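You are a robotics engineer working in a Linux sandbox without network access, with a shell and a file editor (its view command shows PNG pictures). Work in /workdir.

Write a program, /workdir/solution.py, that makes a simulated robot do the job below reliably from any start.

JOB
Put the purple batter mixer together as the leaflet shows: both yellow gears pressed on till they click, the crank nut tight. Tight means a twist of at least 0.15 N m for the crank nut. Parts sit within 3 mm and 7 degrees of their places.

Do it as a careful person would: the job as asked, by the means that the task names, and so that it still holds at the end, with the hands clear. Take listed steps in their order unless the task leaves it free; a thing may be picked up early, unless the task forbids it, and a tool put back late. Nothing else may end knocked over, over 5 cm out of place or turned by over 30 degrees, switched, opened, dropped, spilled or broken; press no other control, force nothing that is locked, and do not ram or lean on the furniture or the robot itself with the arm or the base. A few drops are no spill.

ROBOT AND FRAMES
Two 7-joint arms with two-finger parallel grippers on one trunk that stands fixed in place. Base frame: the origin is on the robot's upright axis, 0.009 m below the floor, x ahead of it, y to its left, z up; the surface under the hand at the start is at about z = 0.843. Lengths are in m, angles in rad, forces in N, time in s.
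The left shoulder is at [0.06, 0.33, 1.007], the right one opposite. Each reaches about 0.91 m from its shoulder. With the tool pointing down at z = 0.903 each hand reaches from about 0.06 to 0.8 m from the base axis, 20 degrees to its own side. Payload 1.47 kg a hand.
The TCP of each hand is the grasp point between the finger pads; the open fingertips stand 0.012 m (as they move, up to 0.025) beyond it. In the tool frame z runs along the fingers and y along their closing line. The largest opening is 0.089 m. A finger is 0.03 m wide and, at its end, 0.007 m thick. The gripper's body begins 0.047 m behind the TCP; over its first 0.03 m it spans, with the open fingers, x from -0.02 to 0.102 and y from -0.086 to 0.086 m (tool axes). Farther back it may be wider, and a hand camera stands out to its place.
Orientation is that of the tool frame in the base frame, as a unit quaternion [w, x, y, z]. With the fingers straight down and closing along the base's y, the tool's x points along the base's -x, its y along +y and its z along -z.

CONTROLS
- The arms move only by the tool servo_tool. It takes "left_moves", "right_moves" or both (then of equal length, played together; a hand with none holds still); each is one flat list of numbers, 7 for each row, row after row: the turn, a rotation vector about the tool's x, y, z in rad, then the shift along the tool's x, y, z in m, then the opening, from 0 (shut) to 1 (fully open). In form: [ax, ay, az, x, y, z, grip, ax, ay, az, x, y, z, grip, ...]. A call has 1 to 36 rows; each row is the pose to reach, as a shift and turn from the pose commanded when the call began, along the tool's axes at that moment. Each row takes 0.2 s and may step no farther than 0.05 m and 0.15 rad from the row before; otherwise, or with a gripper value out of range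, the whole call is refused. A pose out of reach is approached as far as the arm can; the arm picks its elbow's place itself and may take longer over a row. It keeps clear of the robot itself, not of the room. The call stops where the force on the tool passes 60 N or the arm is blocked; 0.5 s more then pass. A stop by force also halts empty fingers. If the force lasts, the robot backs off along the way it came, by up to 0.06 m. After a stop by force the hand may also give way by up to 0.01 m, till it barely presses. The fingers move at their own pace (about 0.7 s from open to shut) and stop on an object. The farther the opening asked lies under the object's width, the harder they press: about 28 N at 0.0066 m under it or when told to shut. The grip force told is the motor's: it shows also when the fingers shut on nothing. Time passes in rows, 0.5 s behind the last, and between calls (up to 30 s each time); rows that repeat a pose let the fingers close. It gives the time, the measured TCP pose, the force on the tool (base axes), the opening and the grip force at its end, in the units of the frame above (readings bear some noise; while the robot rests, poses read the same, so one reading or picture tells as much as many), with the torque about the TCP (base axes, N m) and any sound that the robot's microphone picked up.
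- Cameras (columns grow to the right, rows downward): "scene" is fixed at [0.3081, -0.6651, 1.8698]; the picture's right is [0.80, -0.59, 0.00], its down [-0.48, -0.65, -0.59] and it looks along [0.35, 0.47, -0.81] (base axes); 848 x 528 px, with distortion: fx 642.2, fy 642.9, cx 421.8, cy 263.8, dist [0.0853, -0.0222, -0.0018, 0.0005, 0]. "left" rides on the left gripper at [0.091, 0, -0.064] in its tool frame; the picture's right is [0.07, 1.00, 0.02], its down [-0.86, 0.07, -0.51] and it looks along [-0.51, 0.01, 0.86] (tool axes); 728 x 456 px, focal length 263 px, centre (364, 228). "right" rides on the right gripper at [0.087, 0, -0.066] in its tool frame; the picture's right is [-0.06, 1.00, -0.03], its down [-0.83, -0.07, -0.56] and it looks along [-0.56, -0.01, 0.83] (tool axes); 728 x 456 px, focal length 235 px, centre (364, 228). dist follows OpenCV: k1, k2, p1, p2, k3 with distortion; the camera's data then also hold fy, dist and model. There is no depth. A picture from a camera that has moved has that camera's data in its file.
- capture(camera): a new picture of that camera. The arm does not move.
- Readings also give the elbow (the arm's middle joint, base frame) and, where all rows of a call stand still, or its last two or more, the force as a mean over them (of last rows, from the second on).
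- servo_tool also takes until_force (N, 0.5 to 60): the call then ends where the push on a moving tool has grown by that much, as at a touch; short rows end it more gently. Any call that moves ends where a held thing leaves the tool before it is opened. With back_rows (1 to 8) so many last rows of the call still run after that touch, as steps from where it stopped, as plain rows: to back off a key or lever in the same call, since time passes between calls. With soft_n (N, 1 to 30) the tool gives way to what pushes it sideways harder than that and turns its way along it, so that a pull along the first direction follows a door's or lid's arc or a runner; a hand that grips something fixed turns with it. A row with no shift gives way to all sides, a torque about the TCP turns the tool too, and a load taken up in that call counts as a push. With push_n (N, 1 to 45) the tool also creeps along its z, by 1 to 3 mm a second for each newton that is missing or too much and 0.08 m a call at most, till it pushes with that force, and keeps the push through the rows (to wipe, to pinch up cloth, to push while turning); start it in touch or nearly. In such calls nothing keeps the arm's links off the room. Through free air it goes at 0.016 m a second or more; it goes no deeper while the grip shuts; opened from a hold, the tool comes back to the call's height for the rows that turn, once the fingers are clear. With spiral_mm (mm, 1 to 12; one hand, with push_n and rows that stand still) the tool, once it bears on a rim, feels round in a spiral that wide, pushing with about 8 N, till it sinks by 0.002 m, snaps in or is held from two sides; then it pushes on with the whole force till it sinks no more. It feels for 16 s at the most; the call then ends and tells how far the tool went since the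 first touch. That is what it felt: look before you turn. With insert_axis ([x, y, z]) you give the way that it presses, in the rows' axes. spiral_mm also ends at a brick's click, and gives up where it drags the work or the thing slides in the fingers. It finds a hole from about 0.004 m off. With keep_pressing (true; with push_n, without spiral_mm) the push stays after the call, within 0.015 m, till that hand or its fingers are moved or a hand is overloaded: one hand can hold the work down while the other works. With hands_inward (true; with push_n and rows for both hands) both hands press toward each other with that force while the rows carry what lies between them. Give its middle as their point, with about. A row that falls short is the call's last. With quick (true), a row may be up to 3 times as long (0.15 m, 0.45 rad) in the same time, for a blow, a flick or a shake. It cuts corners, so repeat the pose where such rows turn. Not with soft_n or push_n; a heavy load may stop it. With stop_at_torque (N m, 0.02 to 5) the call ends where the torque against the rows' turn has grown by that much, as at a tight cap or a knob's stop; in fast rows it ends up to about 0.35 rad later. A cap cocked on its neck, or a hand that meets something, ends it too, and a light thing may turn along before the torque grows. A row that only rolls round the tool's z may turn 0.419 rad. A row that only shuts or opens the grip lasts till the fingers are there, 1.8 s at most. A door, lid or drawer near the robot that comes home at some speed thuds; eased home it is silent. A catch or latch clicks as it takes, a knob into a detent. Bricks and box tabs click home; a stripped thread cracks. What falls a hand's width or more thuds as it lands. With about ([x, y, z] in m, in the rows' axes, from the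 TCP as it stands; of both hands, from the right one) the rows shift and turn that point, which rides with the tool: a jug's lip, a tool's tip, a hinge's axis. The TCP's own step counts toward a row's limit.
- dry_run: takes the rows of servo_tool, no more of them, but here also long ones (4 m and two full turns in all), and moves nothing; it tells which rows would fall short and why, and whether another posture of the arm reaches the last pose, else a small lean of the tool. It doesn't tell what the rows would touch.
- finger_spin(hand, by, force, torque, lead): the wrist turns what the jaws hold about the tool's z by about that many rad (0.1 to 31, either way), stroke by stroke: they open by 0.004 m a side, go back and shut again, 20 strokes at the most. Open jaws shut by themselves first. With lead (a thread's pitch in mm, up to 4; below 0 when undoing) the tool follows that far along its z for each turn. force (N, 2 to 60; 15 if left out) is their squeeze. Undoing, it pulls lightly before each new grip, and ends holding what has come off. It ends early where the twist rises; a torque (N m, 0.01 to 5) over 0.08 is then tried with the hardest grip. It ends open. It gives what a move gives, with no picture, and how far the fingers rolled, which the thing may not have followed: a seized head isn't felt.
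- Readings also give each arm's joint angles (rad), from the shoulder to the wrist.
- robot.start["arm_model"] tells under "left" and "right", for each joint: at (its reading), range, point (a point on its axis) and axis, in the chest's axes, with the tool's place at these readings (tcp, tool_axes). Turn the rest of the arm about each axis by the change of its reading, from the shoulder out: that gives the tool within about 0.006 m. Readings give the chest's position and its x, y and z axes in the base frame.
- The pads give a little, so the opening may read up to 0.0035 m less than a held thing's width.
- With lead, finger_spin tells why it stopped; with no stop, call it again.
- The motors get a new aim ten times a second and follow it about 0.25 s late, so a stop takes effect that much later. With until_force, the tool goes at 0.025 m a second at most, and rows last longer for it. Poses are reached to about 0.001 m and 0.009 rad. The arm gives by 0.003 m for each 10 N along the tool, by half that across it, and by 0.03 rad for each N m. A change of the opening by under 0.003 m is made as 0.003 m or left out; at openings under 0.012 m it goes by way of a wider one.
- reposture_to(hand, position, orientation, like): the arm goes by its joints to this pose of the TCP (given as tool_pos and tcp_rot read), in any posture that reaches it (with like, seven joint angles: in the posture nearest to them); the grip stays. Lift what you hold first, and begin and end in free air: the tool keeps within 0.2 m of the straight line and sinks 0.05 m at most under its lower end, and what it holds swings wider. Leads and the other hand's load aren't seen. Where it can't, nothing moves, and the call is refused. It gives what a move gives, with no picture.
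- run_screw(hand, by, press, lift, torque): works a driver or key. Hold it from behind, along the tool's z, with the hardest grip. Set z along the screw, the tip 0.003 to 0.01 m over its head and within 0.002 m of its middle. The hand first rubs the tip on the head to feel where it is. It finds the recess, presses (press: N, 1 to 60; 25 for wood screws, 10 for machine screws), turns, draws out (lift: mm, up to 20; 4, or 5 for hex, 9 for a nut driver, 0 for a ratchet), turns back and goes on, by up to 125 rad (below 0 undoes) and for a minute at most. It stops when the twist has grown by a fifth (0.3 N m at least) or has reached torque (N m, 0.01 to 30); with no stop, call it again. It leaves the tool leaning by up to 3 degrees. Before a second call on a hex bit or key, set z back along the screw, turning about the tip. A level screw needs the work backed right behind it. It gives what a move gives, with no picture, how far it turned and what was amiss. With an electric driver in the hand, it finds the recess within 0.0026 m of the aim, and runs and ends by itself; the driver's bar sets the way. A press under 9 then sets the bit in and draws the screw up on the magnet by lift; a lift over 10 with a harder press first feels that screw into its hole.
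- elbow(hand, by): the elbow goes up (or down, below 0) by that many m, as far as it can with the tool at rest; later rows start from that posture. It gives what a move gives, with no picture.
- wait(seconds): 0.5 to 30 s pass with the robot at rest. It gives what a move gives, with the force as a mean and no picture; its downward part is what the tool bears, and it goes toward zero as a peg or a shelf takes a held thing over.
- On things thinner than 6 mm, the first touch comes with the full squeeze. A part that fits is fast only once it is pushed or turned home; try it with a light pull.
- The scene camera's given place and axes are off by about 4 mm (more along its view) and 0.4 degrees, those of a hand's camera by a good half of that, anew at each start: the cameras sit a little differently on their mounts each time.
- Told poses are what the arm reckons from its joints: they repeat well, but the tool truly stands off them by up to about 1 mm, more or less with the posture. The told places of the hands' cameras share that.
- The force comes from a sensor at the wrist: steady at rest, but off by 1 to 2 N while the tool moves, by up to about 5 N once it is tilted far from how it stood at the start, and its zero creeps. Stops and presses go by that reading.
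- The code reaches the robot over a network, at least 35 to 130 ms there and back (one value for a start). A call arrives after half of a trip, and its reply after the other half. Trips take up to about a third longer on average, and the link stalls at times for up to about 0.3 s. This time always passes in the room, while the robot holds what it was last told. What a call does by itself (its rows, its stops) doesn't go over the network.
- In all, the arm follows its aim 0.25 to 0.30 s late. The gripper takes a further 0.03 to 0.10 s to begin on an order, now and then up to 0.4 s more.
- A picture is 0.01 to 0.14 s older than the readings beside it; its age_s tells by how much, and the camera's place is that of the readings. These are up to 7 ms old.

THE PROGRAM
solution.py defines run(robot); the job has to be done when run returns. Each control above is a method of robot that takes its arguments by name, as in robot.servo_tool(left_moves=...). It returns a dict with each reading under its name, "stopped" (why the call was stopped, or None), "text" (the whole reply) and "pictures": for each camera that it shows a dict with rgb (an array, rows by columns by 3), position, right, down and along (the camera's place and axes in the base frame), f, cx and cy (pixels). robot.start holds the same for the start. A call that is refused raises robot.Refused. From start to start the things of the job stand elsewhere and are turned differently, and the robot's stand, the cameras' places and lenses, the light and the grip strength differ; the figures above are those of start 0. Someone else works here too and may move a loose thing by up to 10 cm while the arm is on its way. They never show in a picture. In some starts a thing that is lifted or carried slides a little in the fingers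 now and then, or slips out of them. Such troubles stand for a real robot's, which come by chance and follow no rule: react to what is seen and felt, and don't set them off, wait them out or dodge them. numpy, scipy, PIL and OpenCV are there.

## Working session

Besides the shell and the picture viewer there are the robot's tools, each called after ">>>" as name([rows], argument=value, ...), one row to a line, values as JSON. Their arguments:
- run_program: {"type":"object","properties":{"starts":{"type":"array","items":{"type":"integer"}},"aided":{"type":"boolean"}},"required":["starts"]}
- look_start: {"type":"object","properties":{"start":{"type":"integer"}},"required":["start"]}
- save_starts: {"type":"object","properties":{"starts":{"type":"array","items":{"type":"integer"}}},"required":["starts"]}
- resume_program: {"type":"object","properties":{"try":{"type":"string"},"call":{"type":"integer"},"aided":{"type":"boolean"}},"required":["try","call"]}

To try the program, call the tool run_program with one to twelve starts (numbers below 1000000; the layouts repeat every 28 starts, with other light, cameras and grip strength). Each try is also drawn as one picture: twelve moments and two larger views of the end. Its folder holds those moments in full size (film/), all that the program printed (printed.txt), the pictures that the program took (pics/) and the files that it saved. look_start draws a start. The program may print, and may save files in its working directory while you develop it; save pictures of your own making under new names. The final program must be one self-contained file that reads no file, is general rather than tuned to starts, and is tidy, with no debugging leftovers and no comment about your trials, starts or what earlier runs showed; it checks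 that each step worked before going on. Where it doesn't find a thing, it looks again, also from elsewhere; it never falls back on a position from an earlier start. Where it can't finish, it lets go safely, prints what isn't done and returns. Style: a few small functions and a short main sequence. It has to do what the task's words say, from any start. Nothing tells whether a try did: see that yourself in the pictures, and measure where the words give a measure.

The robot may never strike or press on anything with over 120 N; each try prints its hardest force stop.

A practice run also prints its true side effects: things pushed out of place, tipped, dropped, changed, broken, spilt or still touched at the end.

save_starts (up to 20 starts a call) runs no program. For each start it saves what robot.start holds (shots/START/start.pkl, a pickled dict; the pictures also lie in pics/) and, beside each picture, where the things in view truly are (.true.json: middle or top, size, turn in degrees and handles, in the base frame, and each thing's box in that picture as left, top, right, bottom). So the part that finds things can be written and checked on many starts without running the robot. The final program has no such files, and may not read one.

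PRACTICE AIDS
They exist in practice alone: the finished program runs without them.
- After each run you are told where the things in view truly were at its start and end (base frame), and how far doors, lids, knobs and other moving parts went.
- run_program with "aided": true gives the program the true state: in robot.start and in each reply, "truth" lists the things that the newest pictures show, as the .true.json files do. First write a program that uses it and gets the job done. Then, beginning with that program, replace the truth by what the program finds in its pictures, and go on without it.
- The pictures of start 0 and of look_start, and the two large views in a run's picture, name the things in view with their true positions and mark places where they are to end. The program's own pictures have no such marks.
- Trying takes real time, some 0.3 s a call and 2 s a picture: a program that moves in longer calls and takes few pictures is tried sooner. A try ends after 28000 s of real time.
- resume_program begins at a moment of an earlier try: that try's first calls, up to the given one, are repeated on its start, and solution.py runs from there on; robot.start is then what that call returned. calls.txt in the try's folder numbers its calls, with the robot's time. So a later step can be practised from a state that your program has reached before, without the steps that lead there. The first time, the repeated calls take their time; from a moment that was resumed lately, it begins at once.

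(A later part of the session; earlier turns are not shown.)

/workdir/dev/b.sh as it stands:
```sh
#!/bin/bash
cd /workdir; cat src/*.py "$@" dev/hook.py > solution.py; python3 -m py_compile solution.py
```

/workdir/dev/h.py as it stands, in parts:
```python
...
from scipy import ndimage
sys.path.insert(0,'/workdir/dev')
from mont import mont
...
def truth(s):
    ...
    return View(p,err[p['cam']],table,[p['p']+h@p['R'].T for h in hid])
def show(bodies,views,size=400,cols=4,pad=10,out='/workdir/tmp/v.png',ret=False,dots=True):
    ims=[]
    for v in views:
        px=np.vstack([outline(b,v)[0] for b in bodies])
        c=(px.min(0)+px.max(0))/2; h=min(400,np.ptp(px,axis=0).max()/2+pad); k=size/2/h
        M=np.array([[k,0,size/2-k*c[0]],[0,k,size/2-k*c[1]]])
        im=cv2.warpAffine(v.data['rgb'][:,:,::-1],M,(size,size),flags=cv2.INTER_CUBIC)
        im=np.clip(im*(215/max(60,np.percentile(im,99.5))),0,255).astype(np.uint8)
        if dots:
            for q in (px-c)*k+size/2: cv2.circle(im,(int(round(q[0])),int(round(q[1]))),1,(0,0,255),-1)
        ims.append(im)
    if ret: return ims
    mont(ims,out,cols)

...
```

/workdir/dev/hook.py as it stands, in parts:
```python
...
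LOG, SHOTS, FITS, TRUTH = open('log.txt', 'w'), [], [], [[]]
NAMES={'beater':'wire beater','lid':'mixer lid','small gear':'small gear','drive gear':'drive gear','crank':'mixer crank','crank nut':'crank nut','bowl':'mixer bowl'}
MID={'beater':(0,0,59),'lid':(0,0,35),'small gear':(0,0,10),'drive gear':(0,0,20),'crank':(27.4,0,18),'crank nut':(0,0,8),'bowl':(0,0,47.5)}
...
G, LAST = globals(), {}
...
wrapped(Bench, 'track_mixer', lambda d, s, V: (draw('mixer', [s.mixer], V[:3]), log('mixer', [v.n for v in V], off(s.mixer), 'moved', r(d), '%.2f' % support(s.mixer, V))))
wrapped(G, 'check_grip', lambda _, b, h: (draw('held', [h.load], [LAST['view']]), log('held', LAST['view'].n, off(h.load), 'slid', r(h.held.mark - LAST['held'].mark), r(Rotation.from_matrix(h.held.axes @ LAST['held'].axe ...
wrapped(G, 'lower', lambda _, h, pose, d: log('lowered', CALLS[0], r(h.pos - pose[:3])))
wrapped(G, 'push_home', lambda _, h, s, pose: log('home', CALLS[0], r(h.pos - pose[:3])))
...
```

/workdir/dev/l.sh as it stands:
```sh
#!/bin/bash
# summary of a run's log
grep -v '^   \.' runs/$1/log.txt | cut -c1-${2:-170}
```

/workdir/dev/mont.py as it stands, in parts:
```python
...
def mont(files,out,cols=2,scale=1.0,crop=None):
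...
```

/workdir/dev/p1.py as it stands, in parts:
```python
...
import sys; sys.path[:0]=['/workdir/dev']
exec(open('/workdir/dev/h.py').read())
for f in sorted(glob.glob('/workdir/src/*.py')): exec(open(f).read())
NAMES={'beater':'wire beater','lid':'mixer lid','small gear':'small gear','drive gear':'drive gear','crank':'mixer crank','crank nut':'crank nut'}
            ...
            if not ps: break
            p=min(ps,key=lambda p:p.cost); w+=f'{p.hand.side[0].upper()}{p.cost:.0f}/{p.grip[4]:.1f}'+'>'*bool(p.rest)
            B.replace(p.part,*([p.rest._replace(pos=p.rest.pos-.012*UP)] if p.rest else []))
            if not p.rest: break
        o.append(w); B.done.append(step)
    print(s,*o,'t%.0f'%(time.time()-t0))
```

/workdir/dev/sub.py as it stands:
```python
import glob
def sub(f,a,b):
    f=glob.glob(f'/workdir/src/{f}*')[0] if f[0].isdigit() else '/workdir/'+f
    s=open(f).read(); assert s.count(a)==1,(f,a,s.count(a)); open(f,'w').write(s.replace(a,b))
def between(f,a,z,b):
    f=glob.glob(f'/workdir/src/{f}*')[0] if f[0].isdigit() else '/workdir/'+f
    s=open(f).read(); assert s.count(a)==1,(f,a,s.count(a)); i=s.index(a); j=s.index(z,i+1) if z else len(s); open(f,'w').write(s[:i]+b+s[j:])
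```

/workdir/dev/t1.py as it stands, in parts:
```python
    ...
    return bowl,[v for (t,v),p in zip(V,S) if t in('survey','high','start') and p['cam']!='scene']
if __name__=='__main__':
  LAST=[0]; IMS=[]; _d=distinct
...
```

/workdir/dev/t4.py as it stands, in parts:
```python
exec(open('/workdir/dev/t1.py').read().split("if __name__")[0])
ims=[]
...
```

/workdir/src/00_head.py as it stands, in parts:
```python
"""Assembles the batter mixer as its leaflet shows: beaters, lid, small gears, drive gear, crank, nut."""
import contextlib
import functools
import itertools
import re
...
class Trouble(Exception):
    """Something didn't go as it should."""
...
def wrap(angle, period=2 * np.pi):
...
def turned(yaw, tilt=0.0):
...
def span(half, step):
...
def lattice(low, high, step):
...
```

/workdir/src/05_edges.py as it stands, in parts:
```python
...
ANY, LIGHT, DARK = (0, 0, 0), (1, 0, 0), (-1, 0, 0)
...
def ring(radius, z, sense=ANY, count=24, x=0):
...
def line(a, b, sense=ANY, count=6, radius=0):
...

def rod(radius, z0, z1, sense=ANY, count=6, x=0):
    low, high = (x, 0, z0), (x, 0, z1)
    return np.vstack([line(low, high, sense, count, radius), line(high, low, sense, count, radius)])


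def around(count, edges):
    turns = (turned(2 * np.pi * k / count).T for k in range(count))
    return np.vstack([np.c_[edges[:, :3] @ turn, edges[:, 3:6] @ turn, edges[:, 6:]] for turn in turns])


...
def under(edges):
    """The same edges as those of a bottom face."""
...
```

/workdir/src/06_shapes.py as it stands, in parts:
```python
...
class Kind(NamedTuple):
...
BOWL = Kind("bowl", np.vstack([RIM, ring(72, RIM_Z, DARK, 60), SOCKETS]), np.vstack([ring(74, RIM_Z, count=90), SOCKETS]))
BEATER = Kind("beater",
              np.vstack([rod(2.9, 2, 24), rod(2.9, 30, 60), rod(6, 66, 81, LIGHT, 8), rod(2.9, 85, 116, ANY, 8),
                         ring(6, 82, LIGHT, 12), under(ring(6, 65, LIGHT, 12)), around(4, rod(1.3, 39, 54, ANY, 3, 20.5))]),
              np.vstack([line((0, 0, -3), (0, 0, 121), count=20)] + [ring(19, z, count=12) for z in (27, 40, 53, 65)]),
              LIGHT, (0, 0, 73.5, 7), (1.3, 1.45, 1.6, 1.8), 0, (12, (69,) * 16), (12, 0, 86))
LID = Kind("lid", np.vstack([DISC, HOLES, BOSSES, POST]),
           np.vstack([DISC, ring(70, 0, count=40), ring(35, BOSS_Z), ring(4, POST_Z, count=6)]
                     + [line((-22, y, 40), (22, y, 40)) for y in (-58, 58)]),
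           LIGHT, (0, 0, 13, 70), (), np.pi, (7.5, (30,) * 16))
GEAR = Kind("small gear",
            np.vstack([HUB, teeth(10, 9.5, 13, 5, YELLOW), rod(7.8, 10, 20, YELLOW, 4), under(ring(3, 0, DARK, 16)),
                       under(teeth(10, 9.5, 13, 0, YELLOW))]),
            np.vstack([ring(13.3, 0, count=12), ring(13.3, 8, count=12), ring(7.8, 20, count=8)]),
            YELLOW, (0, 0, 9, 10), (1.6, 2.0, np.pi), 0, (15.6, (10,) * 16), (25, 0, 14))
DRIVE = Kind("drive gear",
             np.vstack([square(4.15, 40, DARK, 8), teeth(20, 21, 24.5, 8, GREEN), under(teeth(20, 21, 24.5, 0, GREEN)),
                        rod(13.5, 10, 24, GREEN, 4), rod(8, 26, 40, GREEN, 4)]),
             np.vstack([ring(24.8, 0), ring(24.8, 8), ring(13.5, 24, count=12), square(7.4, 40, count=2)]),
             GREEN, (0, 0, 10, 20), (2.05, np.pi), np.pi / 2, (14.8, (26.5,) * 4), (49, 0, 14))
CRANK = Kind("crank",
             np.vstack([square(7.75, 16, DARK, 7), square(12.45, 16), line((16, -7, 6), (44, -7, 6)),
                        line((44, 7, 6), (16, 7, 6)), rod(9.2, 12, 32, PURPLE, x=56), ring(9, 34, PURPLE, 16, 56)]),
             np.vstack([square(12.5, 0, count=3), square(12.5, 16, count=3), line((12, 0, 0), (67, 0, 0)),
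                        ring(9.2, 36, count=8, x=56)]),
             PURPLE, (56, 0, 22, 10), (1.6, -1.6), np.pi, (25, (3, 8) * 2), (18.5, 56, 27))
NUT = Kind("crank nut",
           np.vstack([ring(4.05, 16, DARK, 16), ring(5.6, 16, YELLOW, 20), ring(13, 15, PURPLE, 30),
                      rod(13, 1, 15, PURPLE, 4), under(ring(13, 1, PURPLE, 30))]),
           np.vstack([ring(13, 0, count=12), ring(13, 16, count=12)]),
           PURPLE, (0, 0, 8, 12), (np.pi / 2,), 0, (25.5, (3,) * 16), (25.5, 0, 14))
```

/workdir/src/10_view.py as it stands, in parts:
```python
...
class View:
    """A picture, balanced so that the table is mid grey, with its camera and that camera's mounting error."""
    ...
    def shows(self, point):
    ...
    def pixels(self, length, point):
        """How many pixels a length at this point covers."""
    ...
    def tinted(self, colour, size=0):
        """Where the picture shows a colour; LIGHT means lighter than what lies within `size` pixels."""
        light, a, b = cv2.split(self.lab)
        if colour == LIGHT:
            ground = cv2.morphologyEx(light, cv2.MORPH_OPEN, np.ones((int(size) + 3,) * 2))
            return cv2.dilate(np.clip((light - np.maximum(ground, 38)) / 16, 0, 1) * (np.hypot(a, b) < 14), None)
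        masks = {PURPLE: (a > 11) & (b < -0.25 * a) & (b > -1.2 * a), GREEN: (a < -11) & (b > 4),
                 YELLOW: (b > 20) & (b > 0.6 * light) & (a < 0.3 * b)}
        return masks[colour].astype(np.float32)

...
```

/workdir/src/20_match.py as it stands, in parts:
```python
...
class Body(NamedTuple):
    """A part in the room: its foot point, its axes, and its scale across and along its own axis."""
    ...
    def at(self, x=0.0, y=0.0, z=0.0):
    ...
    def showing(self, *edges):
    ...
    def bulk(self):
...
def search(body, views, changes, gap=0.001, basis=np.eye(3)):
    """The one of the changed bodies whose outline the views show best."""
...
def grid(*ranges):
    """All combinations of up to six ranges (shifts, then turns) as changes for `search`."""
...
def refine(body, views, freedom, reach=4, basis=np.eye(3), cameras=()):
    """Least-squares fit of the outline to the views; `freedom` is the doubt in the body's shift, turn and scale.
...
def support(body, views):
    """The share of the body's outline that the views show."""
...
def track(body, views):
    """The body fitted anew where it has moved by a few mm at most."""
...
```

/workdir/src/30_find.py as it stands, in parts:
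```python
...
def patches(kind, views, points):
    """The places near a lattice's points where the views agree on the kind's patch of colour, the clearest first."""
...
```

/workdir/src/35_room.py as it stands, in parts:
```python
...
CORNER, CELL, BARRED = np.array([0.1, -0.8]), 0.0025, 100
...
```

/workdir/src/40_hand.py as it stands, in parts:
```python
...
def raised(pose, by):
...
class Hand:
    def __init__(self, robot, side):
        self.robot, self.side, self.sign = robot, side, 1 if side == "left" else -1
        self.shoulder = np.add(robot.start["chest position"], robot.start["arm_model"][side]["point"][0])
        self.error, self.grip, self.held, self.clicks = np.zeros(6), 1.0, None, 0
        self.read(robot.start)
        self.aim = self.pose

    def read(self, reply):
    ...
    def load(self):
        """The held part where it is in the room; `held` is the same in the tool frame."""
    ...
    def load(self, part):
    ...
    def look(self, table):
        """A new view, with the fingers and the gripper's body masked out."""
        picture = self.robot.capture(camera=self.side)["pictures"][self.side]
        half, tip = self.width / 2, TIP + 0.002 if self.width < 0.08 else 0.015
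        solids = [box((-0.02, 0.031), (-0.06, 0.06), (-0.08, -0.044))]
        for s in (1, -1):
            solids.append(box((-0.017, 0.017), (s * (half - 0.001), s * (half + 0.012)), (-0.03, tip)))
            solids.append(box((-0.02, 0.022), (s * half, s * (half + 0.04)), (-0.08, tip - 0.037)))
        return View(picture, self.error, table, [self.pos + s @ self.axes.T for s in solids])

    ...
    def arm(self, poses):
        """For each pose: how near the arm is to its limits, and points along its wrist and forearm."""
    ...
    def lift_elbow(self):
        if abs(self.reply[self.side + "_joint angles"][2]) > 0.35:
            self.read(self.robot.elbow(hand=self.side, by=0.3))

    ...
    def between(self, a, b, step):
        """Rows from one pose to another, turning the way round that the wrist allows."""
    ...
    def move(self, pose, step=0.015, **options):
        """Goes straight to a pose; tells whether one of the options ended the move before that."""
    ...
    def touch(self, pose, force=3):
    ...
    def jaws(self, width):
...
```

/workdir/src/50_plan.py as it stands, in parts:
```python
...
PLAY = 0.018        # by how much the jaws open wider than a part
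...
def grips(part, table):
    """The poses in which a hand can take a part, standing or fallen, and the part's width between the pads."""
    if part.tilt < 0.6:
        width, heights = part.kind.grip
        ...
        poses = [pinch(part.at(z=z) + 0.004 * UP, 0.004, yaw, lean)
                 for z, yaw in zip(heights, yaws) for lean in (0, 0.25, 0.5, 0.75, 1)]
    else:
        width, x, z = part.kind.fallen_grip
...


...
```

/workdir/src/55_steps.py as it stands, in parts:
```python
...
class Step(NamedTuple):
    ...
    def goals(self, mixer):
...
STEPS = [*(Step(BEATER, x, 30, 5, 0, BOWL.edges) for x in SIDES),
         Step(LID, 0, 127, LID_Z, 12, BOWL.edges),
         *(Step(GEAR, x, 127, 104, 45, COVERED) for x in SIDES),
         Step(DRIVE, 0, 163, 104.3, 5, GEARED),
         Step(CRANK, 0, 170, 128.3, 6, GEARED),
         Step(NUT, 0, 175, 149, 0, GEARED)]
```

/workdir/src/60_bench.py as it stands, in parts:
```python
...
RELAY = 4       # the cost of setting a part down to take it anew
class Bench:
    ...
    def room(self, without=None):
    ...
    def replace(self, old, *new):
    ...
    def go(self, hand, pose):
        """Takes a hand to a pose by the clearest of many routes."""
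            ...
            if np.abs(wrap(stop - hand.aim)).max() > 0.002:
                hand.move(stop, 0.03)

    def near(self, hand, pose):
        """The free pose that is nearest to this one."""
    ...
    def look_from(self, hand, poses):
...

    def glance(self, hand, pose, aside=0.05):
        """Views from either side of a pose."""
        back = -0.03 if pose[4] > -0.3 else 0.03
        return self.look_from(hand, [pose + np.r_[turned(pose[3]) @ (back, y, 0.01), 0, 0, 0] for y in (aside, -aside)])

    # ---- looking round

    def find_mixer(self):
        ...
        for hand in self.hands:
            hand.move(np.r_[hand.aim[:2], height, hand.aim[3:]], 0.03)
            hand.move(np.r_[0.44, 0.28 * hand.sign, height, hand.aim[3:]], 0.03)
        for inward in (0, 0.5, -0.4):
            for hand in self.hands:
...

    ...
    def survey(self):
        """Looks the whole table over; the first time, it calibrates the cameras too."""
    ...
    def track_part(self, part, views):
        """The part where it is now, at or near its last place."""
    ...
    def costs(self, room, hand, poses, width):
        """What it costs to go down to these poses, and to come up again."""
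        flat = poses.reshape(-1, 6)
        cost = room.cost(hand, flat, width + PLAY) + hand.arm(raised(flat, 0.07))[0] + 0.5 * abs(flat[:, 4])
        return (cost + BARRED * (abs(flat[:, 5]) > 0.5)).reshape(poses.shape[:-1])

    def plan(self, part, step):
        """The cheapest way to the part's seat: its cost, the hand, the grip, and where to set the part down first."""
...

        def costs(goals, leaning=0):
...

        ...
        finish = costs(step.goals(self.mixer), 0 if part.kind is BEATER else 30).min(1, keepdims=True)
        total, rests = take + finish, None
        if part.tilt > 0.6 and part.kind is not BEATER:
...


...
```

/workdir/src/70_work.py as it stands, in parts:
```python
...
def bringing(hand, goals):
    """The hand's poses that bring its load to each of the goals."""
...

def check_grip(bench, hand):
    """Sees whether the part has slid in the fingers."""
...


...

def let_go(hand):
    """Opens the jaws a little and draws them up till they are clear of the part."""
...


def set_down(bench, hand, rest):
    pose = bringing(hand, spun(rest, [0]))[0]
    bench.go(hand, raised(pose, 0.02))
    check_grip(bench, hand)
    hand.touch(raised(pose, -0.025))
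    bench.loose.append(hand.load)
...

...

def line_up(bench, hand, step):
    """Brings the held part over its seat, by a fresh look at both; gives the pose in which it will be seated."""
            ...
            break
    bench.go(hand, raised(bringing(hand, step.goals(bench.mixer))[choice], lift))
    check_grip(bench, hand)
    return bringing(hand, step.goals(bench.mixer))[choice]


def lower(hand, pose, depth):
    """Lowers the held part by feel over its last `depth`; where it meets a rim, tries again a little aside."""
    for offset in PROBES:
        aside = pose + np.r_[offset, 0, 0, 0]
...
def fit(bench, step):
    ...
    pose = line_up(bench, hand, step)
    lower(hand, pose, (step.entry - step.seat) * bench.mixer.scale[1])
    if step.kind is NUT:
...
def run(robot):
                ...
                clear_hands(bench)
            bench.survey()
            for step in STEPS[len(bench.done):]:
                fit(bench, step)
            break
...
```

```bash
cd /workdir && cat > dev/o.py <<'E'
# offline replay helpers
import sys; sys.path[:0]=['/workdir/dev']
exec(open('/workdir/dev/h.py').read())
for f in sorted(glob.glob('/workdir/src/*.py')): exec(open(f).read())
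KINDS={k.name:k for k in (BOWL,BEATER,LID,GEAR,DRIVE,CRANK,NUT)}
NAMES={'beater':'wire beater','lid':'mixer lid','small gear':'small gear','drive gear':'drive gear','crank':'mixer crank','crank nut':'crank nut','bowl':'mixer bowl'}
MID={'beater':(0,0,59),'lid':(0,0,35),'small gear':(0,0,10),'drive gear':(0,0,20),'crank':(27.4,0,18),'crank nut':(0,0,8),'bowl':(0,0,47.5)}
def r(x, n=1, k=1000): return np.round(np.asarray(x, float) * k, n).tolist()
def replay(run):
    S,F,C,B=pickle.load(open(f'/workdir/runs/{run}/views.pkl','rb'))
    return (lambda n: View(*S[n])),[(tag,Body(KINDS[b[0][0]],*b[0][1:]),ns,T) for tag,b,ns,T in F],C,B
def err(b,T):
    c=b.at(*MID[b.kind.name]); ts=[t for t in T if t['name']==NAMES[b.kind.name]]
    if not ts: return np.full(3,np.nan),np.nan
    t=min(ts,key=lambda t:np.linalg.norm(c-t['centre'])); return c-t['centre'],np.degrees(b.tilt)-t['tilt']
E
cat > dev/t5.py <<'E'
exec(open('/workdir/dev/o.py').read())
V,F,_,_=replay('018_start8')
W=[(3,0,25.5),(16.5,0,27),(20.5,0,33),(20.5,0,47),(5,0,65)]
wire=np.vstack([line(a,b,count=4)*([1]*10+[0]) for a,b in itertools.pairwise(W)])
ims=[]
for k,n in ((0,26),(0,27),(3,31),(3,33)):
    b=F[k][1].showing(around(4,wire),ring(3,0,count=8),ring(3,118,count=8),ring(6,65,count=8),ring(6,82,count=8))
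    ims+=show([b],[V(n)],700,ret=True)
cv2.imwrite('/workdir/tmp/v.png',np.hstack([i[:,150:550] for i in ims]))
E
python3 dev/t5.py
```

```text
(no output)
```

View /workdir/tmp/v.png

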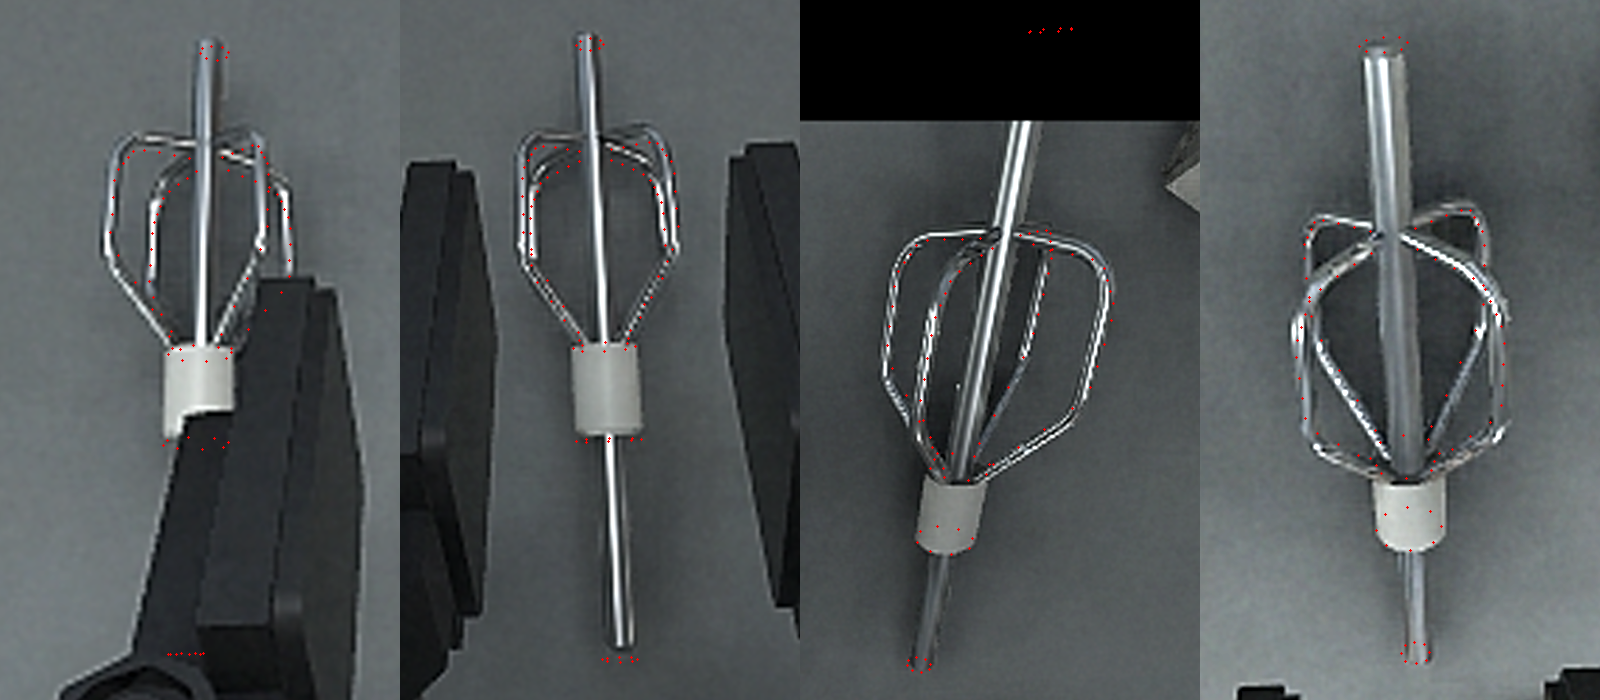

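```bash
cd /workdir && grep -c "def posture" src/40_hand.py && PYTHONPATH=dev python3 - <<'E'
from sub import *
between('05','def rod(','def around(','''def wire(radius, corners, sense=ANY, count=2):
    pairs = [*itertools.pairwise(corners), *itertools.pairwise(corners[::-1])]
    return np.vstack([line(a, b, sense, count, radius) for a, b in pairs])


def rod(radius, z0, z1, sense=ANY, count=6, x=0):
    return wire(radius, [(x, 0, z0), (x, 0, z1)], sense, count)


''')
between('06','BEATER = Kind(','              LIGHT, (0, 0, 73.5','''BEATER = Kind("beater",
              np.vstack([rod(2.9, 2, 22), rod(2.9, 30, 60, count=4), rod(2.9, 85, 116), rod(6, 66, 81, LIGHT, 10),
                         ring(6, 82, LIGHT, 24), under(ring(6, 65, LIGHT, 24)),
                         ring(2.5, 118, count=12), under(ring(2.5, 0, count=12)),
                         around(4, wire(1.2, [(5, 0, 25.5), (17, 0, 27), (20.5, 0, 33), (20.5, 0, 47), (8, 0, 61.5)]))]),
              np.vstack([line((0, 0, -3), (0, 0, 121), count=20), *(ring(19, z, count=12) for z in (27, 38, 49))]),
''')
sub('60','''                hand.move(stop, 0.03)
''','''                hand.move(stop, 0.03)
                hand.lift_elbow()
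''')
sub('60','''hand.aim[3:]], 0.03)
        for inward''','''hand.aim[3:]], 0.03)
            hand.lift_elbow()
        for inward''')
sub('60','back = -0.03 if pose[4] > -0.3 else 0.03','back = -0.025 - 0.04 * pose[4] if pose[4] > -0.3 else 0.02')
sub('40','''        if abs(self.reply[self.side + "_joint angles"][2]) > 0.35:
''','''        """Takes the elbow back to its highest place if it has drifted off it."""
        if self.reply[self.side + "_elbow"][2] < (self.shoulder + self.posture(self.pose[None])[1][0])[2] - 0.008:
''')
E
cat > dev/t5.py <<'E'
exec(open('/workdir/dev/o.py').read())
V,F,_,_=replay('018_start8')
ims=[]
for tag,b,ns,T in F:
    if b.kind is BEATER:
        W=[V(n) for n in ns]
        if tag=='part': b2=track(b,W)
        else:
            b2=refine(search(b,W,grid(0,0,span(.012,.001))),W,(.0005,.0005,.003,.003,.003,.03))
        print(tag,ns,r(err(b,T)[0]),r(err(b2,T)[0]),round(err(b2,T)[1],1),support(b2,W)); ims+=show([b2],W[-1:],300,ret=True)
mont(ims,'/workdir/tmp/v.png',5)
E
python3 dev/t5.py; python3 dev/t1.py 3 4 9 6 | cut -c1-420 & python3 dev/p1.py $(seq 0 27) > tmp/p.txt; wait; cat tmp/p.txt
```

```text
1
part [25, 26, 27] [0.5, -0.7, -1.8] [1.2, -0.6, -2.2] -1.8 0.6462094113525375
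held [30] [0.1, -1.2, -5.7] [0.1, -1.2, -1.0] -2.0 0.624664539644651
part [31, 32, 33] [0.4, -0.2, -1.3] [0.4, -0.2, -1.8] -0.1 0.5710801587662825
held [34] [0.6, 0.2, -7.0] [0.5, 0.1, -3.7] 0.7 0.39678398071981047
part [35, 36, 37] [0.7, -5.5, -2.8] [-0.2, -1.4, -4.2] 1.9 0.7616276444033306
== 3 16 0.1
 | beater 0.60/0mm/104 0.57/0mm/105 | lid 0.62/0mm/0 | small gear 0.81/1mm/0 0.81/1mm/0 | drive gear 0.68/0mm/0 | crank 0.86/0mm/0 | crank nut 0.90/0mm/0 0.28/109mm/88@0.73,-0.23,0.02   t 8.2
== 4 16 0.5
 | beater 0.53/0mm/103 0.47/1mm/103 0.33/388mm/106@0.77,-0.18,0.01 0.31/270mm/103@0.77,-0.05,0.01 | lid 0.64/1mm/0 | small gear 0.72/0mm/0 0.69/1mm/0 | drive gear 0.68/0mm/0 | crank 0.80/1mm/0 | crank nut 0.83/1mm/0 0.33/402mm/90@0.70,-0.34,0.02   t 16.8
== 9 16 -0.4
 | beater 0.65/0mm/0 0.62/1mm/0 0.19/2mm/96 | lid 0.22/377mm/0@0.93,-0.22,0.04 0.09/459mm/0@0.93,0.03,0.05 0.09/345mm/0@0.88,-0.11,0.17 0.08/482mm/0@0.50,-0.71,0.01 | small gear 0.79/0mm/0 0.74/0mm/0 | drive gear 0.66/0mm/0 | crank 0.85/1mm/0 | crank nut 0.90/1mm/0 0.24/715mm/86@0.69,-0.47,0.02   t 10.0
== 6 16 -0.4
 | beater 0.61/1mm/99 0.53/1mm/101 0.38/201mm/88@0.79,0.07,0.01 0.37/190mm/86@0.80,0.04,0.01 | lid 0.69/0mm/0 | small gear 0.73/1mm/0 0.72/1mm/0 | drive gear 0.56/2mm/0 | crank 0.83/1mm/0 | crank nut 0.92/1mm/0 0.29/189mm/92@0.66,-0.27,0.02   t 18.0
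0 L1/0.2 L1/0.2 R5/0.5>R0/0.0 R1/0.0 L1/0.0 R5/0.2>R1/0.0 R5/0.2>R1/0.0 R1/0.0 t2
1 L1/0.2 L1/0.5 R0/0.0 R1/0.0 R1/0.0 L1/0.0 R1/0.0 R8/0.8>R1/0.0 t2
3 L7/-0.6>L2/1.1 R7/0.6>R2/1.2 L0/0.0 L1/0.0 L3/0.0 L1/0.0 R1/0.0 R5/0.2>R1/0.0 t2
4 R5/0.0>R1/1.2 L8/0.3>L2/1.0 R2/0.0 R1/0.0 L3/0.0 L2/0.0 R1/0.0 L1/0.0 t1
5 L5/0.0>L2/1.0 L6/0.0>L2/1.2 R0/0.0 R1/0.0 R6/0.5>L1/0.0 R1/0.0 R8/1.0>L2/0.0 R1/0.0 t3
6 R3/1.1 L6/0.8 R0/0.0 R1/0.0 L5/0.0>R1/0.0 L5/0.2>R1/0.0 R1/0.0 R149/0.2>R1/0.0 t3
8 L5/1.0 L6/0.0>L2/1.2 R0/0.0 R1/0.0 R1/0.0 L2/0.0 L1/0.0 L1/0.0 t1
9 L1/0.8 L1/0.8 R0/0.0 R1/0.0 L1/0.0 L1/0.0 R1/0.0 L1/0.0 t1
10 L1/0.5 L1/0.2 R9/0.2 R11/0.2 L6/0.2>R2/0.0 R9/0.2 R9/0.2 L10/0.2 t5
11 R0/0.0 L1/0.8 R0/0.0 R1/0.0 L6/0.2>R2/0.0 R1/0.0 R1/0.0 R1/0.0 t2
12 L7/-0.6>R1/1.2 L8/-0.6>R3/1.1 R9/0.2 R10/0.2 R102/0.8>R10/0.2 L13/0.2>R9/0.2 L13/0.0>R9/0.2 L13/0.0>R9/0.2 t7
13 L4/0.8 L7/0.0>L3/1.1 L0/0.0 L1/0.0 L1/0.0 L1/0.0 R5/0.2>L1/0.0 R5/0.2>L1/0.0 t2
14 R3/1.0 L6/0.0>L2/1.2 R0/0.0 R1/0.0 L1/0.0 R5/0.5>R1/0.0 L1/0.0 L1/0.0 t1
15 L0/0.0 R1/0.0 R0/0.0 R1/0.0 R1/0.0 L5/0.2>R1/0.0 R1/0.0 R1/0.0 t1
16 L6/-0.3>L1/1.2 L7/-0.3>L3/0.8 L0/0.0 L3/0.0 R7/0.2>L1/0.0 R5/0.5>R1/0.0 L1/0.0 R1/0.0 t3
17 L4/0.8 L5/1.0 R0/0.0 R1/0.0 R3/0.0 L8/1.0>R1/0.0 R3/0.0 R1/0.0 t1
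18 R5/0.0>R1/1.2 L7/0.0>L2/1.0 R4/0.2>R0/0.0 L1/0.0 L1/0.0 L1/0.0 R5/0.2>L1/0.0 R1/0.0 t2
19 L4/0.8 L6/0.0>R3/1.1 R0/0.0 R1/0.0 L1/0.0 R3/0.0 L1/0.0 R6/0.8>R1/0.0 t2
20 R1/1.2 L6/0.3>L2/1.1 R0/0.0 R1/0.0 L1/0.0 R1/0.0 R1/0.0 L1/0.0 t1
21 L0/0.0 L0/0.0 L2/0.0 L1/0.0 R5/0.5>L1/0.0 L1/0.0 L112/0.0 R5/0.2>L1/0.0 t3
22 L2/1.0 L6/0.0>L2/1.2 R1/0.0 L1/0.0 L5/0.5>L1/0.0 R3/0.0 L1/0.0 L6/0.8>L1/0.0 t3
23 L0/0.0 R1/0.5 R0/0.0 L1/0.0 L1/0.0 R1/0.0 R5/0.5>L1/0.0 R1/0.0 t1
24 L4/1.1 L5/1.0 R1/0.0 R1/0.0 R1/0.0 L5/0.0>R1/0.0 R1/0.0 R5/0.2>R1/0.0 t2
25 L2/-0.3 R4/0.8 R0/0.0 L1/0.0 R3/0.0 L1/0.0 R1/0.0 L5/0.5>L1/0.0 t2
26 L1/0.0 L1/0.2 R0/0.0 R2/0.0 L2/0.0 L1/0.0 R6/0.5>R1/0.0 L5/0.2>R1/0.0 t2
27 L5/0.0>R1/1.2 R6/0.0>R2/1.2 R0/0.0 R1/0.0 R3/0.0 L5/0.2>R1/0.0 R3/0.0 R2/0.0 t2
```

```bash
cd /workdir && cat > dev/p2.py <<'E'
import sys; which=sys.argv.pop(); src=open('/workdir/dev/p1.py').read().replace("            p=min(ps,key=lambda p:p.cost);","""            p=min(ps,key=lambda p:p.cost)
            if p.cost>50:
                P,wd=grips(p.part,B.table); rm=B.room(p.part)
                for h in B.hands:
                    c=B.costs(rm,h,P,wd); o_=np.argsort(c)[:5]
                    for i in o_: print('  ',h.side,P[i,3:5].round(2),c[i].round(1),h.arm(P[[i]])[0].round(1),h.arm(raised(P[[i]],.07))[0].round(1),np.linalg.norm(h.posture(P[[i]])[0]).round(3),h.posture(P[[i]])[2].round(2),(h.arm(P[[i]])[1][0,:,2]-B.table).round(3))
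            0;""")
exec(src)
E
python3 dev/p2.py 6 21 12 x | grep -v '\[[0-9]\{3,\}\.[0-9]*\] \[[0-9]\{3,\}'
cat > dev/t6.py <<'E'
exec(open('/workdir/dev/t1.py').read().split("if __name__")[0])
bowl,V=load(9); t=truth(9)['mixer lid'][0]; print(t)
b=Body(LID,np.r_[t['centre'][:2],bowl.pos[2]],turned(np.radians(t['yaw'])),bowl.scale)
near=sorted((v for v in V if v.shows(b.mark)),key=lambda v:-v.pixels(1,b.mark))
print(len(near),support(b,near[:5]))
pts=lattice((.25,-.7,bowl.pos[2]+.008),(1.02,.7,bowl.pos[2]+.18),(.006,.006,.01))
print([m.round(3).tolist() for m in itertools.islice(patches(LID,V,pts),8)])
ims=[]
for v in near[:3]:
    h=v.data['position'][2]-bowl.pos[2]; m=v.tinted(LIGHT,4*.07*v.data['f']/h)
    ims+=[cv2.resize(v.data['rgb'][:,:,::-1],(364,228)),cv2.resize(cv2.merge([(m*255).astype(np.uint8)]*3),(364,228))]
mont(ims,'/workdir/tmp/v.png',2)
E
python3 dev/t6.py
```

```text
   left [5.11 1.  ] 227.8 [1.3] [1.] 0.636 [[-1.32  0.61 -1.81]] [0.129 0.162 0.177 0.204 0.232 0.259 0.286]
   left [5.11 0.75] 339.5 [100.7] [13.4] 0.647 [[-0.75  0.71 -1.2 ]] [0.167 0.212 0.193 0.208 0.223 0.238 0.253]
   left [5.5  0.75] 378.1 [1.] [0.6] 0.627 [[-0.57  0.28 -0.82]] [0.167 0.212 0.177 0.209 0.241 0.274 0.306]
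   right [5.89 0.25] 144.5 [0.9] [1.] 0.626 [[-0.21  0.92 -0.84]] [0.21  0.27  0.257 0.279 0.301 0.323 0.345]
   right [0.39 0.25] 175.6 [0.5] [0.6] 0.613 [[0.04 0.78 0.13]] [0.21  0.27  0.251 0.28  0.308 0.336 0.364]
   right [0.   0.25] 175.6 [0.5] [0.6] 0.615 [[-0.11  0.8  -0.38]] [0.21  0.27  0.253 0.28  0.307 0.334 0.361]
   right [0.79 0.25] 175.8 [0.7] [0.8] 0.62 [[0.16 0.85 0.62]] [0.21  0.27  0.255 0.28  0.305 0.33  0.355]
   right [1.18 0.25] 177.0 [1.2] [1.4] 0.635 [[0.24 1.02 1.05]] [0.21  0.27  0.261 0.278 0.295 0.312 0.329]
6 R3/1.0 L6/0.8 R0/0.0 R1/0.0 L5/0.0>R1/0.0 L5/0.2>R1/0.0 R1/0.0 R149/0.2>R1/0.0 t3
   left [0.33 0.  ] 111.2 [1.3] [109.4] 0.635 [[0.   1.35 0.66]] [0.218 0.28  0.28  0.28  0.28  0.281 0.281]
   left [0.33 0.25] 266.4 [0.] [0.1] 0.588 [[0.2  0.94 0.8 ]] [0.215 0.275 0.262 0.282 0.302 0.322 0.342]
   left [0.33 0.5 ] 285.1 [0.] [0.] 0.547 [[0.55 0.66 1.11]] [0.2   0.254 0.238 0.27  0.303 0.335 0.368]
   left [-1.24  0.25] 348.9 [0.] [0.5] 0.599 [[-0.24  1.02 -1.08]] [0.21  0.27  0.261 0.279 0.296 0.313 0.33 ]
   left [-1.24  0.5 ] 362.8 [0.] [0.] 0.569 [[-0.58  0.84 -1.37]] [0.195 0.249 0.242 0.269 0.297 0.324 0.351]
   right [0.33 0.5 ] 286.5 [0.5] [0.9] 0.614 [[-0.21  0.67 -0.41]] [0.2   0.254 0.22  0.238 0.256 0.274 0.292]
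   right [0.33 0.75] 527.8 [1.3] [0.7] 0.578 [[-0.63  0.28 -0.91]] [0.172 0.217 0.186 0.219 0.253 0.286 0.32 ]
21 L0/0.0 L0/0.0 L2/0.0 L1/0.0 L5/0.5>L1/0.0 L1/0.0 L112/0.0 R5/0.2>L1/0.0 t3
   right [0.   0.75] 87.1 [85.3] [1.4] 0.646 [[0.   0.36 0.  ]] [0.173 0.218 0.166 0.187 0.208 0.228 0.249]
   right [0.39 1.  ] 109.0 [107.1] [1.4] 0.651 [[0.95 0.43 1.75]] [0.135 0.169 0.18  0.192 0.203 0.215 0.226]
   right [5.89 1.  ] 109.2 [107.2] [1.4] 0.651 [[-0.94  0.43 -1.76]] [0.135 0.169 0.18  0.192 0.203 0.215 0.226]
12 L7/-0.6>R2/1.0 L9/-0.6>L2/1.2 R9/0.2 R10/0.2 R102/0.8>R10/0.2 L13/0.2>R9/0.2 L13/0.0>R9/0.2 L13/0.0>R9/0.2 t7
{'name': 'mixer lid', 'centre': [0.557, -0.228, 0.813], 'size': [0.162, 0.163, 0.067], 'yaw': -178.0, 'tilt': 0, 'foot_top_z': [0.779, 0.847], 'box': [0, 196, 87, 281]}
14 0.6138407659432867
[[0.555, -0.248, 0.817], [0.585, 0.416, 0.827], [0.355, -0.513, 0.957], [0.502, -0.693, 0.787], [0.443, 0.185, 0.797], [0.247, -0.311, 0.887], [0.941, 0.048, 0.827], [0.214, -0.269, 0.787]]
```

View /workdir/tmp/v.png

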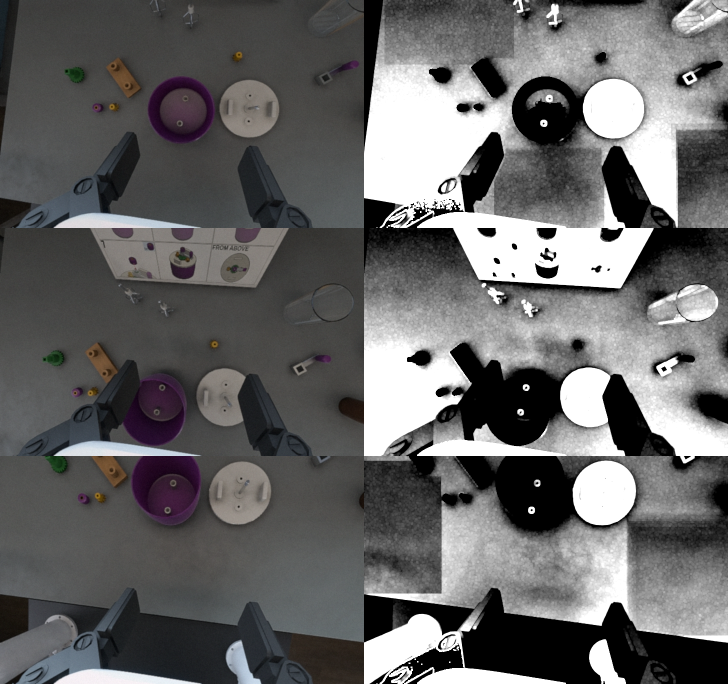

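```bash
cd /workdir && PYTHONPATH=dev python3 - <<'E'
from sub import *
sub('10','''            return cv2.dilate(np.clip((light - np.maximum(ground, 38)) / 16, 0, 1)''','''            ground = np.maximum(ground, np.float32(np.interp(size, (60, 150), (38, 54))))
            return cv2.dilate(np.clip((light - ground) / 16, 0, 1)''')
sub('50','(0, 0.25, 0.5, 0.75, 1)','(0, 0.12, 0.25, 0.45, 0.65, 0.85, 1)')
sub('40','        picture = self.robot.capture','        self.read(self.robot.wait(seconds=0.5))\n        picture = self.robot.capture')
sub('00','import functools\n','import copy\nimport functools\n')
between('60','    def glance(','    # ---- looking round','''    def glance(self, hand, pose, aside=0.045):
        """Views from either side of a pose, and from the pose itself."""
        back = -0.055 if pose[4] > -0.3 else 0.02
        shifts = np.array([(back, aside, 0.01), (back, -aside, 0.01), (0, 0, 0)]) @ turned(pose[3]).T
        return self.look_from(hand, pose + np.c_[shifts, np.zeros((3, 3))])

''')
sub('60','raised(flat, 0.07)','raised(flat, 0.06)')
sub('60','def plan(self, part, step):','def plan(self, part, step, direct=True):')
sub('60','total, rests = take + finish, None','total, rests = take + finish + BARRED * (not direct), None')
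between('70','def check_grip(','def let_go(','''def check_grip(hand, views):
    """Sees whether the part has slid in the fingers; the last of the views is from where the hand is now."""
    views, basis = [copy.copy(view) for view in views], turned(hand.pose[3])
    for view in views:
        view.data = views[-1].data
    part = search(hand.load, views, grid(0, span(0.001, 0.001), span(0.012, 0.001)), basis=basis)
    hand.load = refine(part, views, (0.0002, 0.001, 0.003, 0.001, 0.003, 0.03), basis=basis)


def pick_up(bench, plan):
    """Takes the part as planned; tells False, with nothing taken, if it no longer lies as it did."""
    hand, hover = plan.hand, plan.part.bulk[:, 2].max() + 0.04
    part = bench.track_part(plan.part, bench.glance(hand, np.r_[plan.grip[:2], hover + 0.01, plan.grip[3:]]))
    poses, width = grips(part, bench.table)
    changes = np.abs(wrap(poses - plan.grip)) @ (10, 10, 10, 1, 1, 1)
    if changes.min() > 0.3:
        return False
    grip = poses[changes.argmin()]
    hand.jaws(width + PLAY)
    bench.go(hand, np.r_[grip[:2], hover, grip[3:]])
    if hand.touch(grip, 5) and hand.pos[2] > grip[2] + 0.003:
        raise Trouble(f"the fingers met something beside the {part.kind.name}")
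    hand.jaws(0)
    if abs(hand.width + 0.001 - width) > 0.004:
        raise Trouble(f"the fingers didn't get the {part.kind.name}")
    hand.load = part
    bench.replace(part)
    hand.move(raised(hand.aim, 0.04), 0.008)
    return True


''')
sub('70','''    bench.go(hand, raised(pose, 0.02))
    check_grip(bench, hand)
''','''    bench.go(hand, raised(pose, 0.01))
''')
sub('70','''    bench.go(hand, raised(bringing(hand, step.goals(bench.mixer))[choice], lift))
    check_grip(bench, hand)
''','''    check_grip(hand, views)
''')
sub('70','''def lower(hand, pose, depth):
    """Lowers the held part by feel over its last `depth`; where it meets a rim, tries again a little aside."""
''','''def lower(bench, hand, pose, depth):
    """Lowers the held part by feel over its last `depth`; where it meets a rim, tries again a little aside."""
    bench.go(hand, raised(pose, depth + 0.01))
''')
sub('70','lower(hand, pose, (step','lower(bench, hand, pose, (step')
sub('70','def line_up(','''def clear_way(bench):
    """Moves to a free spot each part that the growing mixer would put out of reach."""
    for count, step in list(enumerate(STEPS))[len(bench.done):]:
        for part in [part for part in bench.loose if part.kind is step.kind]:
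            later = copy.copy(bench)
            later.done, later.loose = STEPS[:count], [part]
            cost = later.plan(part, step).cost
            if cost > BARRED / 3:
                plan = bench.plan(part, step, direct=False)
                if plan.cost < min(cost - 2 * RELAY, BARRED) and pick_up(bench, plan):
                    set_down(bench, plan.hand, plan.rest)


def line_up(''')
sub('70','            bench.survey()\n','            bench.survey()\n            clear_way(bench)\n')
sub('dev/hook.py',"'check_grip', lambda _, b, h:","'check_grip', lambda _, h, V:")
sub('dev/hook.py',"lambda b, h: LAST.update(held","lambda h, V: LAST.update(held")
sub('dev/hook.py',"lambda _, h, pose, d:","lambda _, b, h, pose, d:")
E
python3 dev/p1.py 6 12 21 10; python3 dev/t1.py 9 | cut -c1-200; bash dev/b.sh
```

```text
6 R3/1.0 L6/0.8 R0/0.0 R1/0.0 L5/0.0>R1/0.0 L5/0.2>R1/0.0 R1/0.0 R108/0.1 t4
12 L7/-0.6>R2/1.2 L8/-0.6>L2/1.2 R6/0.1 R7/0.1 R15/0.8>R10/0.2 L11/0.2>R6/0.1 L11/0.0>R6/0.1 L11/0.0>R7/0.1 t8
21 L0/0.0 L0/0.0 L1/0.0 L1/0.0 R5/0.7>L1/0.0 L1/0.0 L106/0.0 R5/0.1>L1/0.0 t4
10 R1/0.5 L1/0.2 R5/0.1 R11/0.2 L6/0.2>R1/0.0 R6/0.1 R7/0.1 L10/0.2 t6
== 9 16 -0.4
 | beater 0.65/0mm/0 0.62/1mm/0 0.19/2mm/96 | lid 0.61/0mm/0 | small gear 0.79/0mm/0 0.74/0mm/0 | drive gear 0.66/0mm/0 | crank 0.85/1mm/0 | crank nut 0.90/1mm/0 0.24/715mm/86@0.69,-0.47,0.02   t 8.1
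```

>>> run_program(starts=[8,10], aided=true)

```text
start 8: the program ran to its end; ended at 235 s after 140 calls; force stops 2, the hardest at 60 N; side effects: bm beater0 is still touched; picture: runs/020_start8/film.png
truly, at the start (base frame, m): mixer bowl middle [0.576, 0.069, 0.763], turned 135.0 degrees; wire beater middle [0.615, 0.388, 0.733], turned -114.0 degrees; wire beater middle [0.749, 0.307, 0.733], turned -60.0 degrees; mixer lid middle [0.488, -0.165, 0.752], turned -39.0 degrees; drive gear middle [0.714, 0.109, 0.738], turned -103.0 degrees; mixer crank middle [0.43, 0.261, 0.736], turned -24.0 degrees; small gear middle [0.693, -0.281, 0.729], turned 22.0 degrees; small gear middle [0.436, 0.103, 0.729], turned -173.0 degrees; crank nut middle [0.485, 0.208, 0.727], turned 131.0 degrees; beater holder middle [0.648, 0.269, 0.734], turned -42.0 degrees
truly, at the end (base frame, m): mixer bowl middle [0.576, 0.069, 0.763], turned 135.0 degrees; wire beater middle [0.292, 0.246, 0.948], turned 79.0 degrees; wire beater middle [0.749, 0.307, 0.733], turned -60.0 degrees; mixer lid middle [0.488, -0.165, 0.752], turned -39.0 degrees; drive gear middle [0.714, 0.109, 0.738], turned -103.0 degrees; mixer crank middle [0.43, 0.261, 0.736], turned -24.0 degrees; small gear middle [0.693, -0.281, 0.729], turned 22.0 degrees; small gear middle [0.436, 0.103, 0.729], turned -173.0 degrees; crank nut middle [0.485, 0.208, 0.727], turned 131.0 degrees; beater holder middle [0.648, 0.269, 0.734], turned -42.0 degrees
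Looking again, since the left hand didn't get to its pose.
Looking again, since the left hand didn't get to its pose.
Looking again, since the left hand didn't get to its pose.
Looking again, since the left hand didn't get to its pose.
Looking again, since the left hand didn't get to its pose.
Looking again, since the left hand didn't get to its pose.
Not fitted: beater, beater, lid, small gear, small gear, drive gear, crank, crank nut

start 10: the program ran to its end; ended at 1232 s after 655 calls; force stops 5, the hardest at 141 N; side effects: the hand isn't clear of bm nut; picture: runs/020_start10/film.png
truly, at the start (base frame, m): mixer bowl middle [0.691, -0.034, 0.817], turned 13.0 degrees; wire beater middle [0.568, 0.273, 0.828], turned -88.0 degrees; wire beater middle [0.485, -0.048, 0.828], turned -180.0 degrees; mixer lid middle [0.399, -0.217, 0.804], turned 3.0 degrees; drive gear middle [0.493, 0.037, 0.789], turned -159.0 degrees; mixer crank middle [0.641, -0.239, 0.787], turned 38.0 degrees; small gear middle [0.782, -0.181, 0.779], turned -162.0 degrees; small gear middle [0.762, 0.221, 0.779], turned -72.0 degrees; crank nut middle [0.708, 0.145, 0.777], turned 103.0 degrees; beater holder middle [0.573, 0.103, 0.784], turned -38.0 degrees; tall jar middle [0.464, -0.474, 0.861], turned -132.0 degrees
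truly, at the end (base frame, m): mixer bowl middle [0.575, -0.182, 0.817], turned 11.0 degrees; wire beater middle [0.384, -0.042, 0.804], turned 27.0 degrees; wire beater middle [0.4, -0.114, 0.804], turned -46.0 degrees; mixer lid middle [0.433, -0.072, 0.84], turned 103.0 degrees; drive gear middle [0.434, -0.072, 0.841], turned 136.0 degrees; mixer crank middle [0.46, -0.047, 0.845], turned 59.0 degrees; small gear middle [0.442, -0.109, 0.832], turned -79.0 degrees; small gear middle [0.425, -0.037, 0.833], turned -161.0 degrees; crank nut middle [0.45, -0.068, 0.866], turned -38.0 degrees; beater holder middle [0.573, 0.103, 0.784], turned -38.0 degrees; tall jar middle [0.464, -0.474, 0.861], turned -132.0 degrees
Looking again, since the nut doesn't get tight.
Looking again, since the left hand didn't get to its pose.
Looking again, since the left hand didn't get to its pose.
Looking again, since the left hand didn't get to its pose.
Looking again, since the left hand didn't get to its pose.
Looking again, since the left hand didn't get to its pose.
Not fitted: crank nut
```

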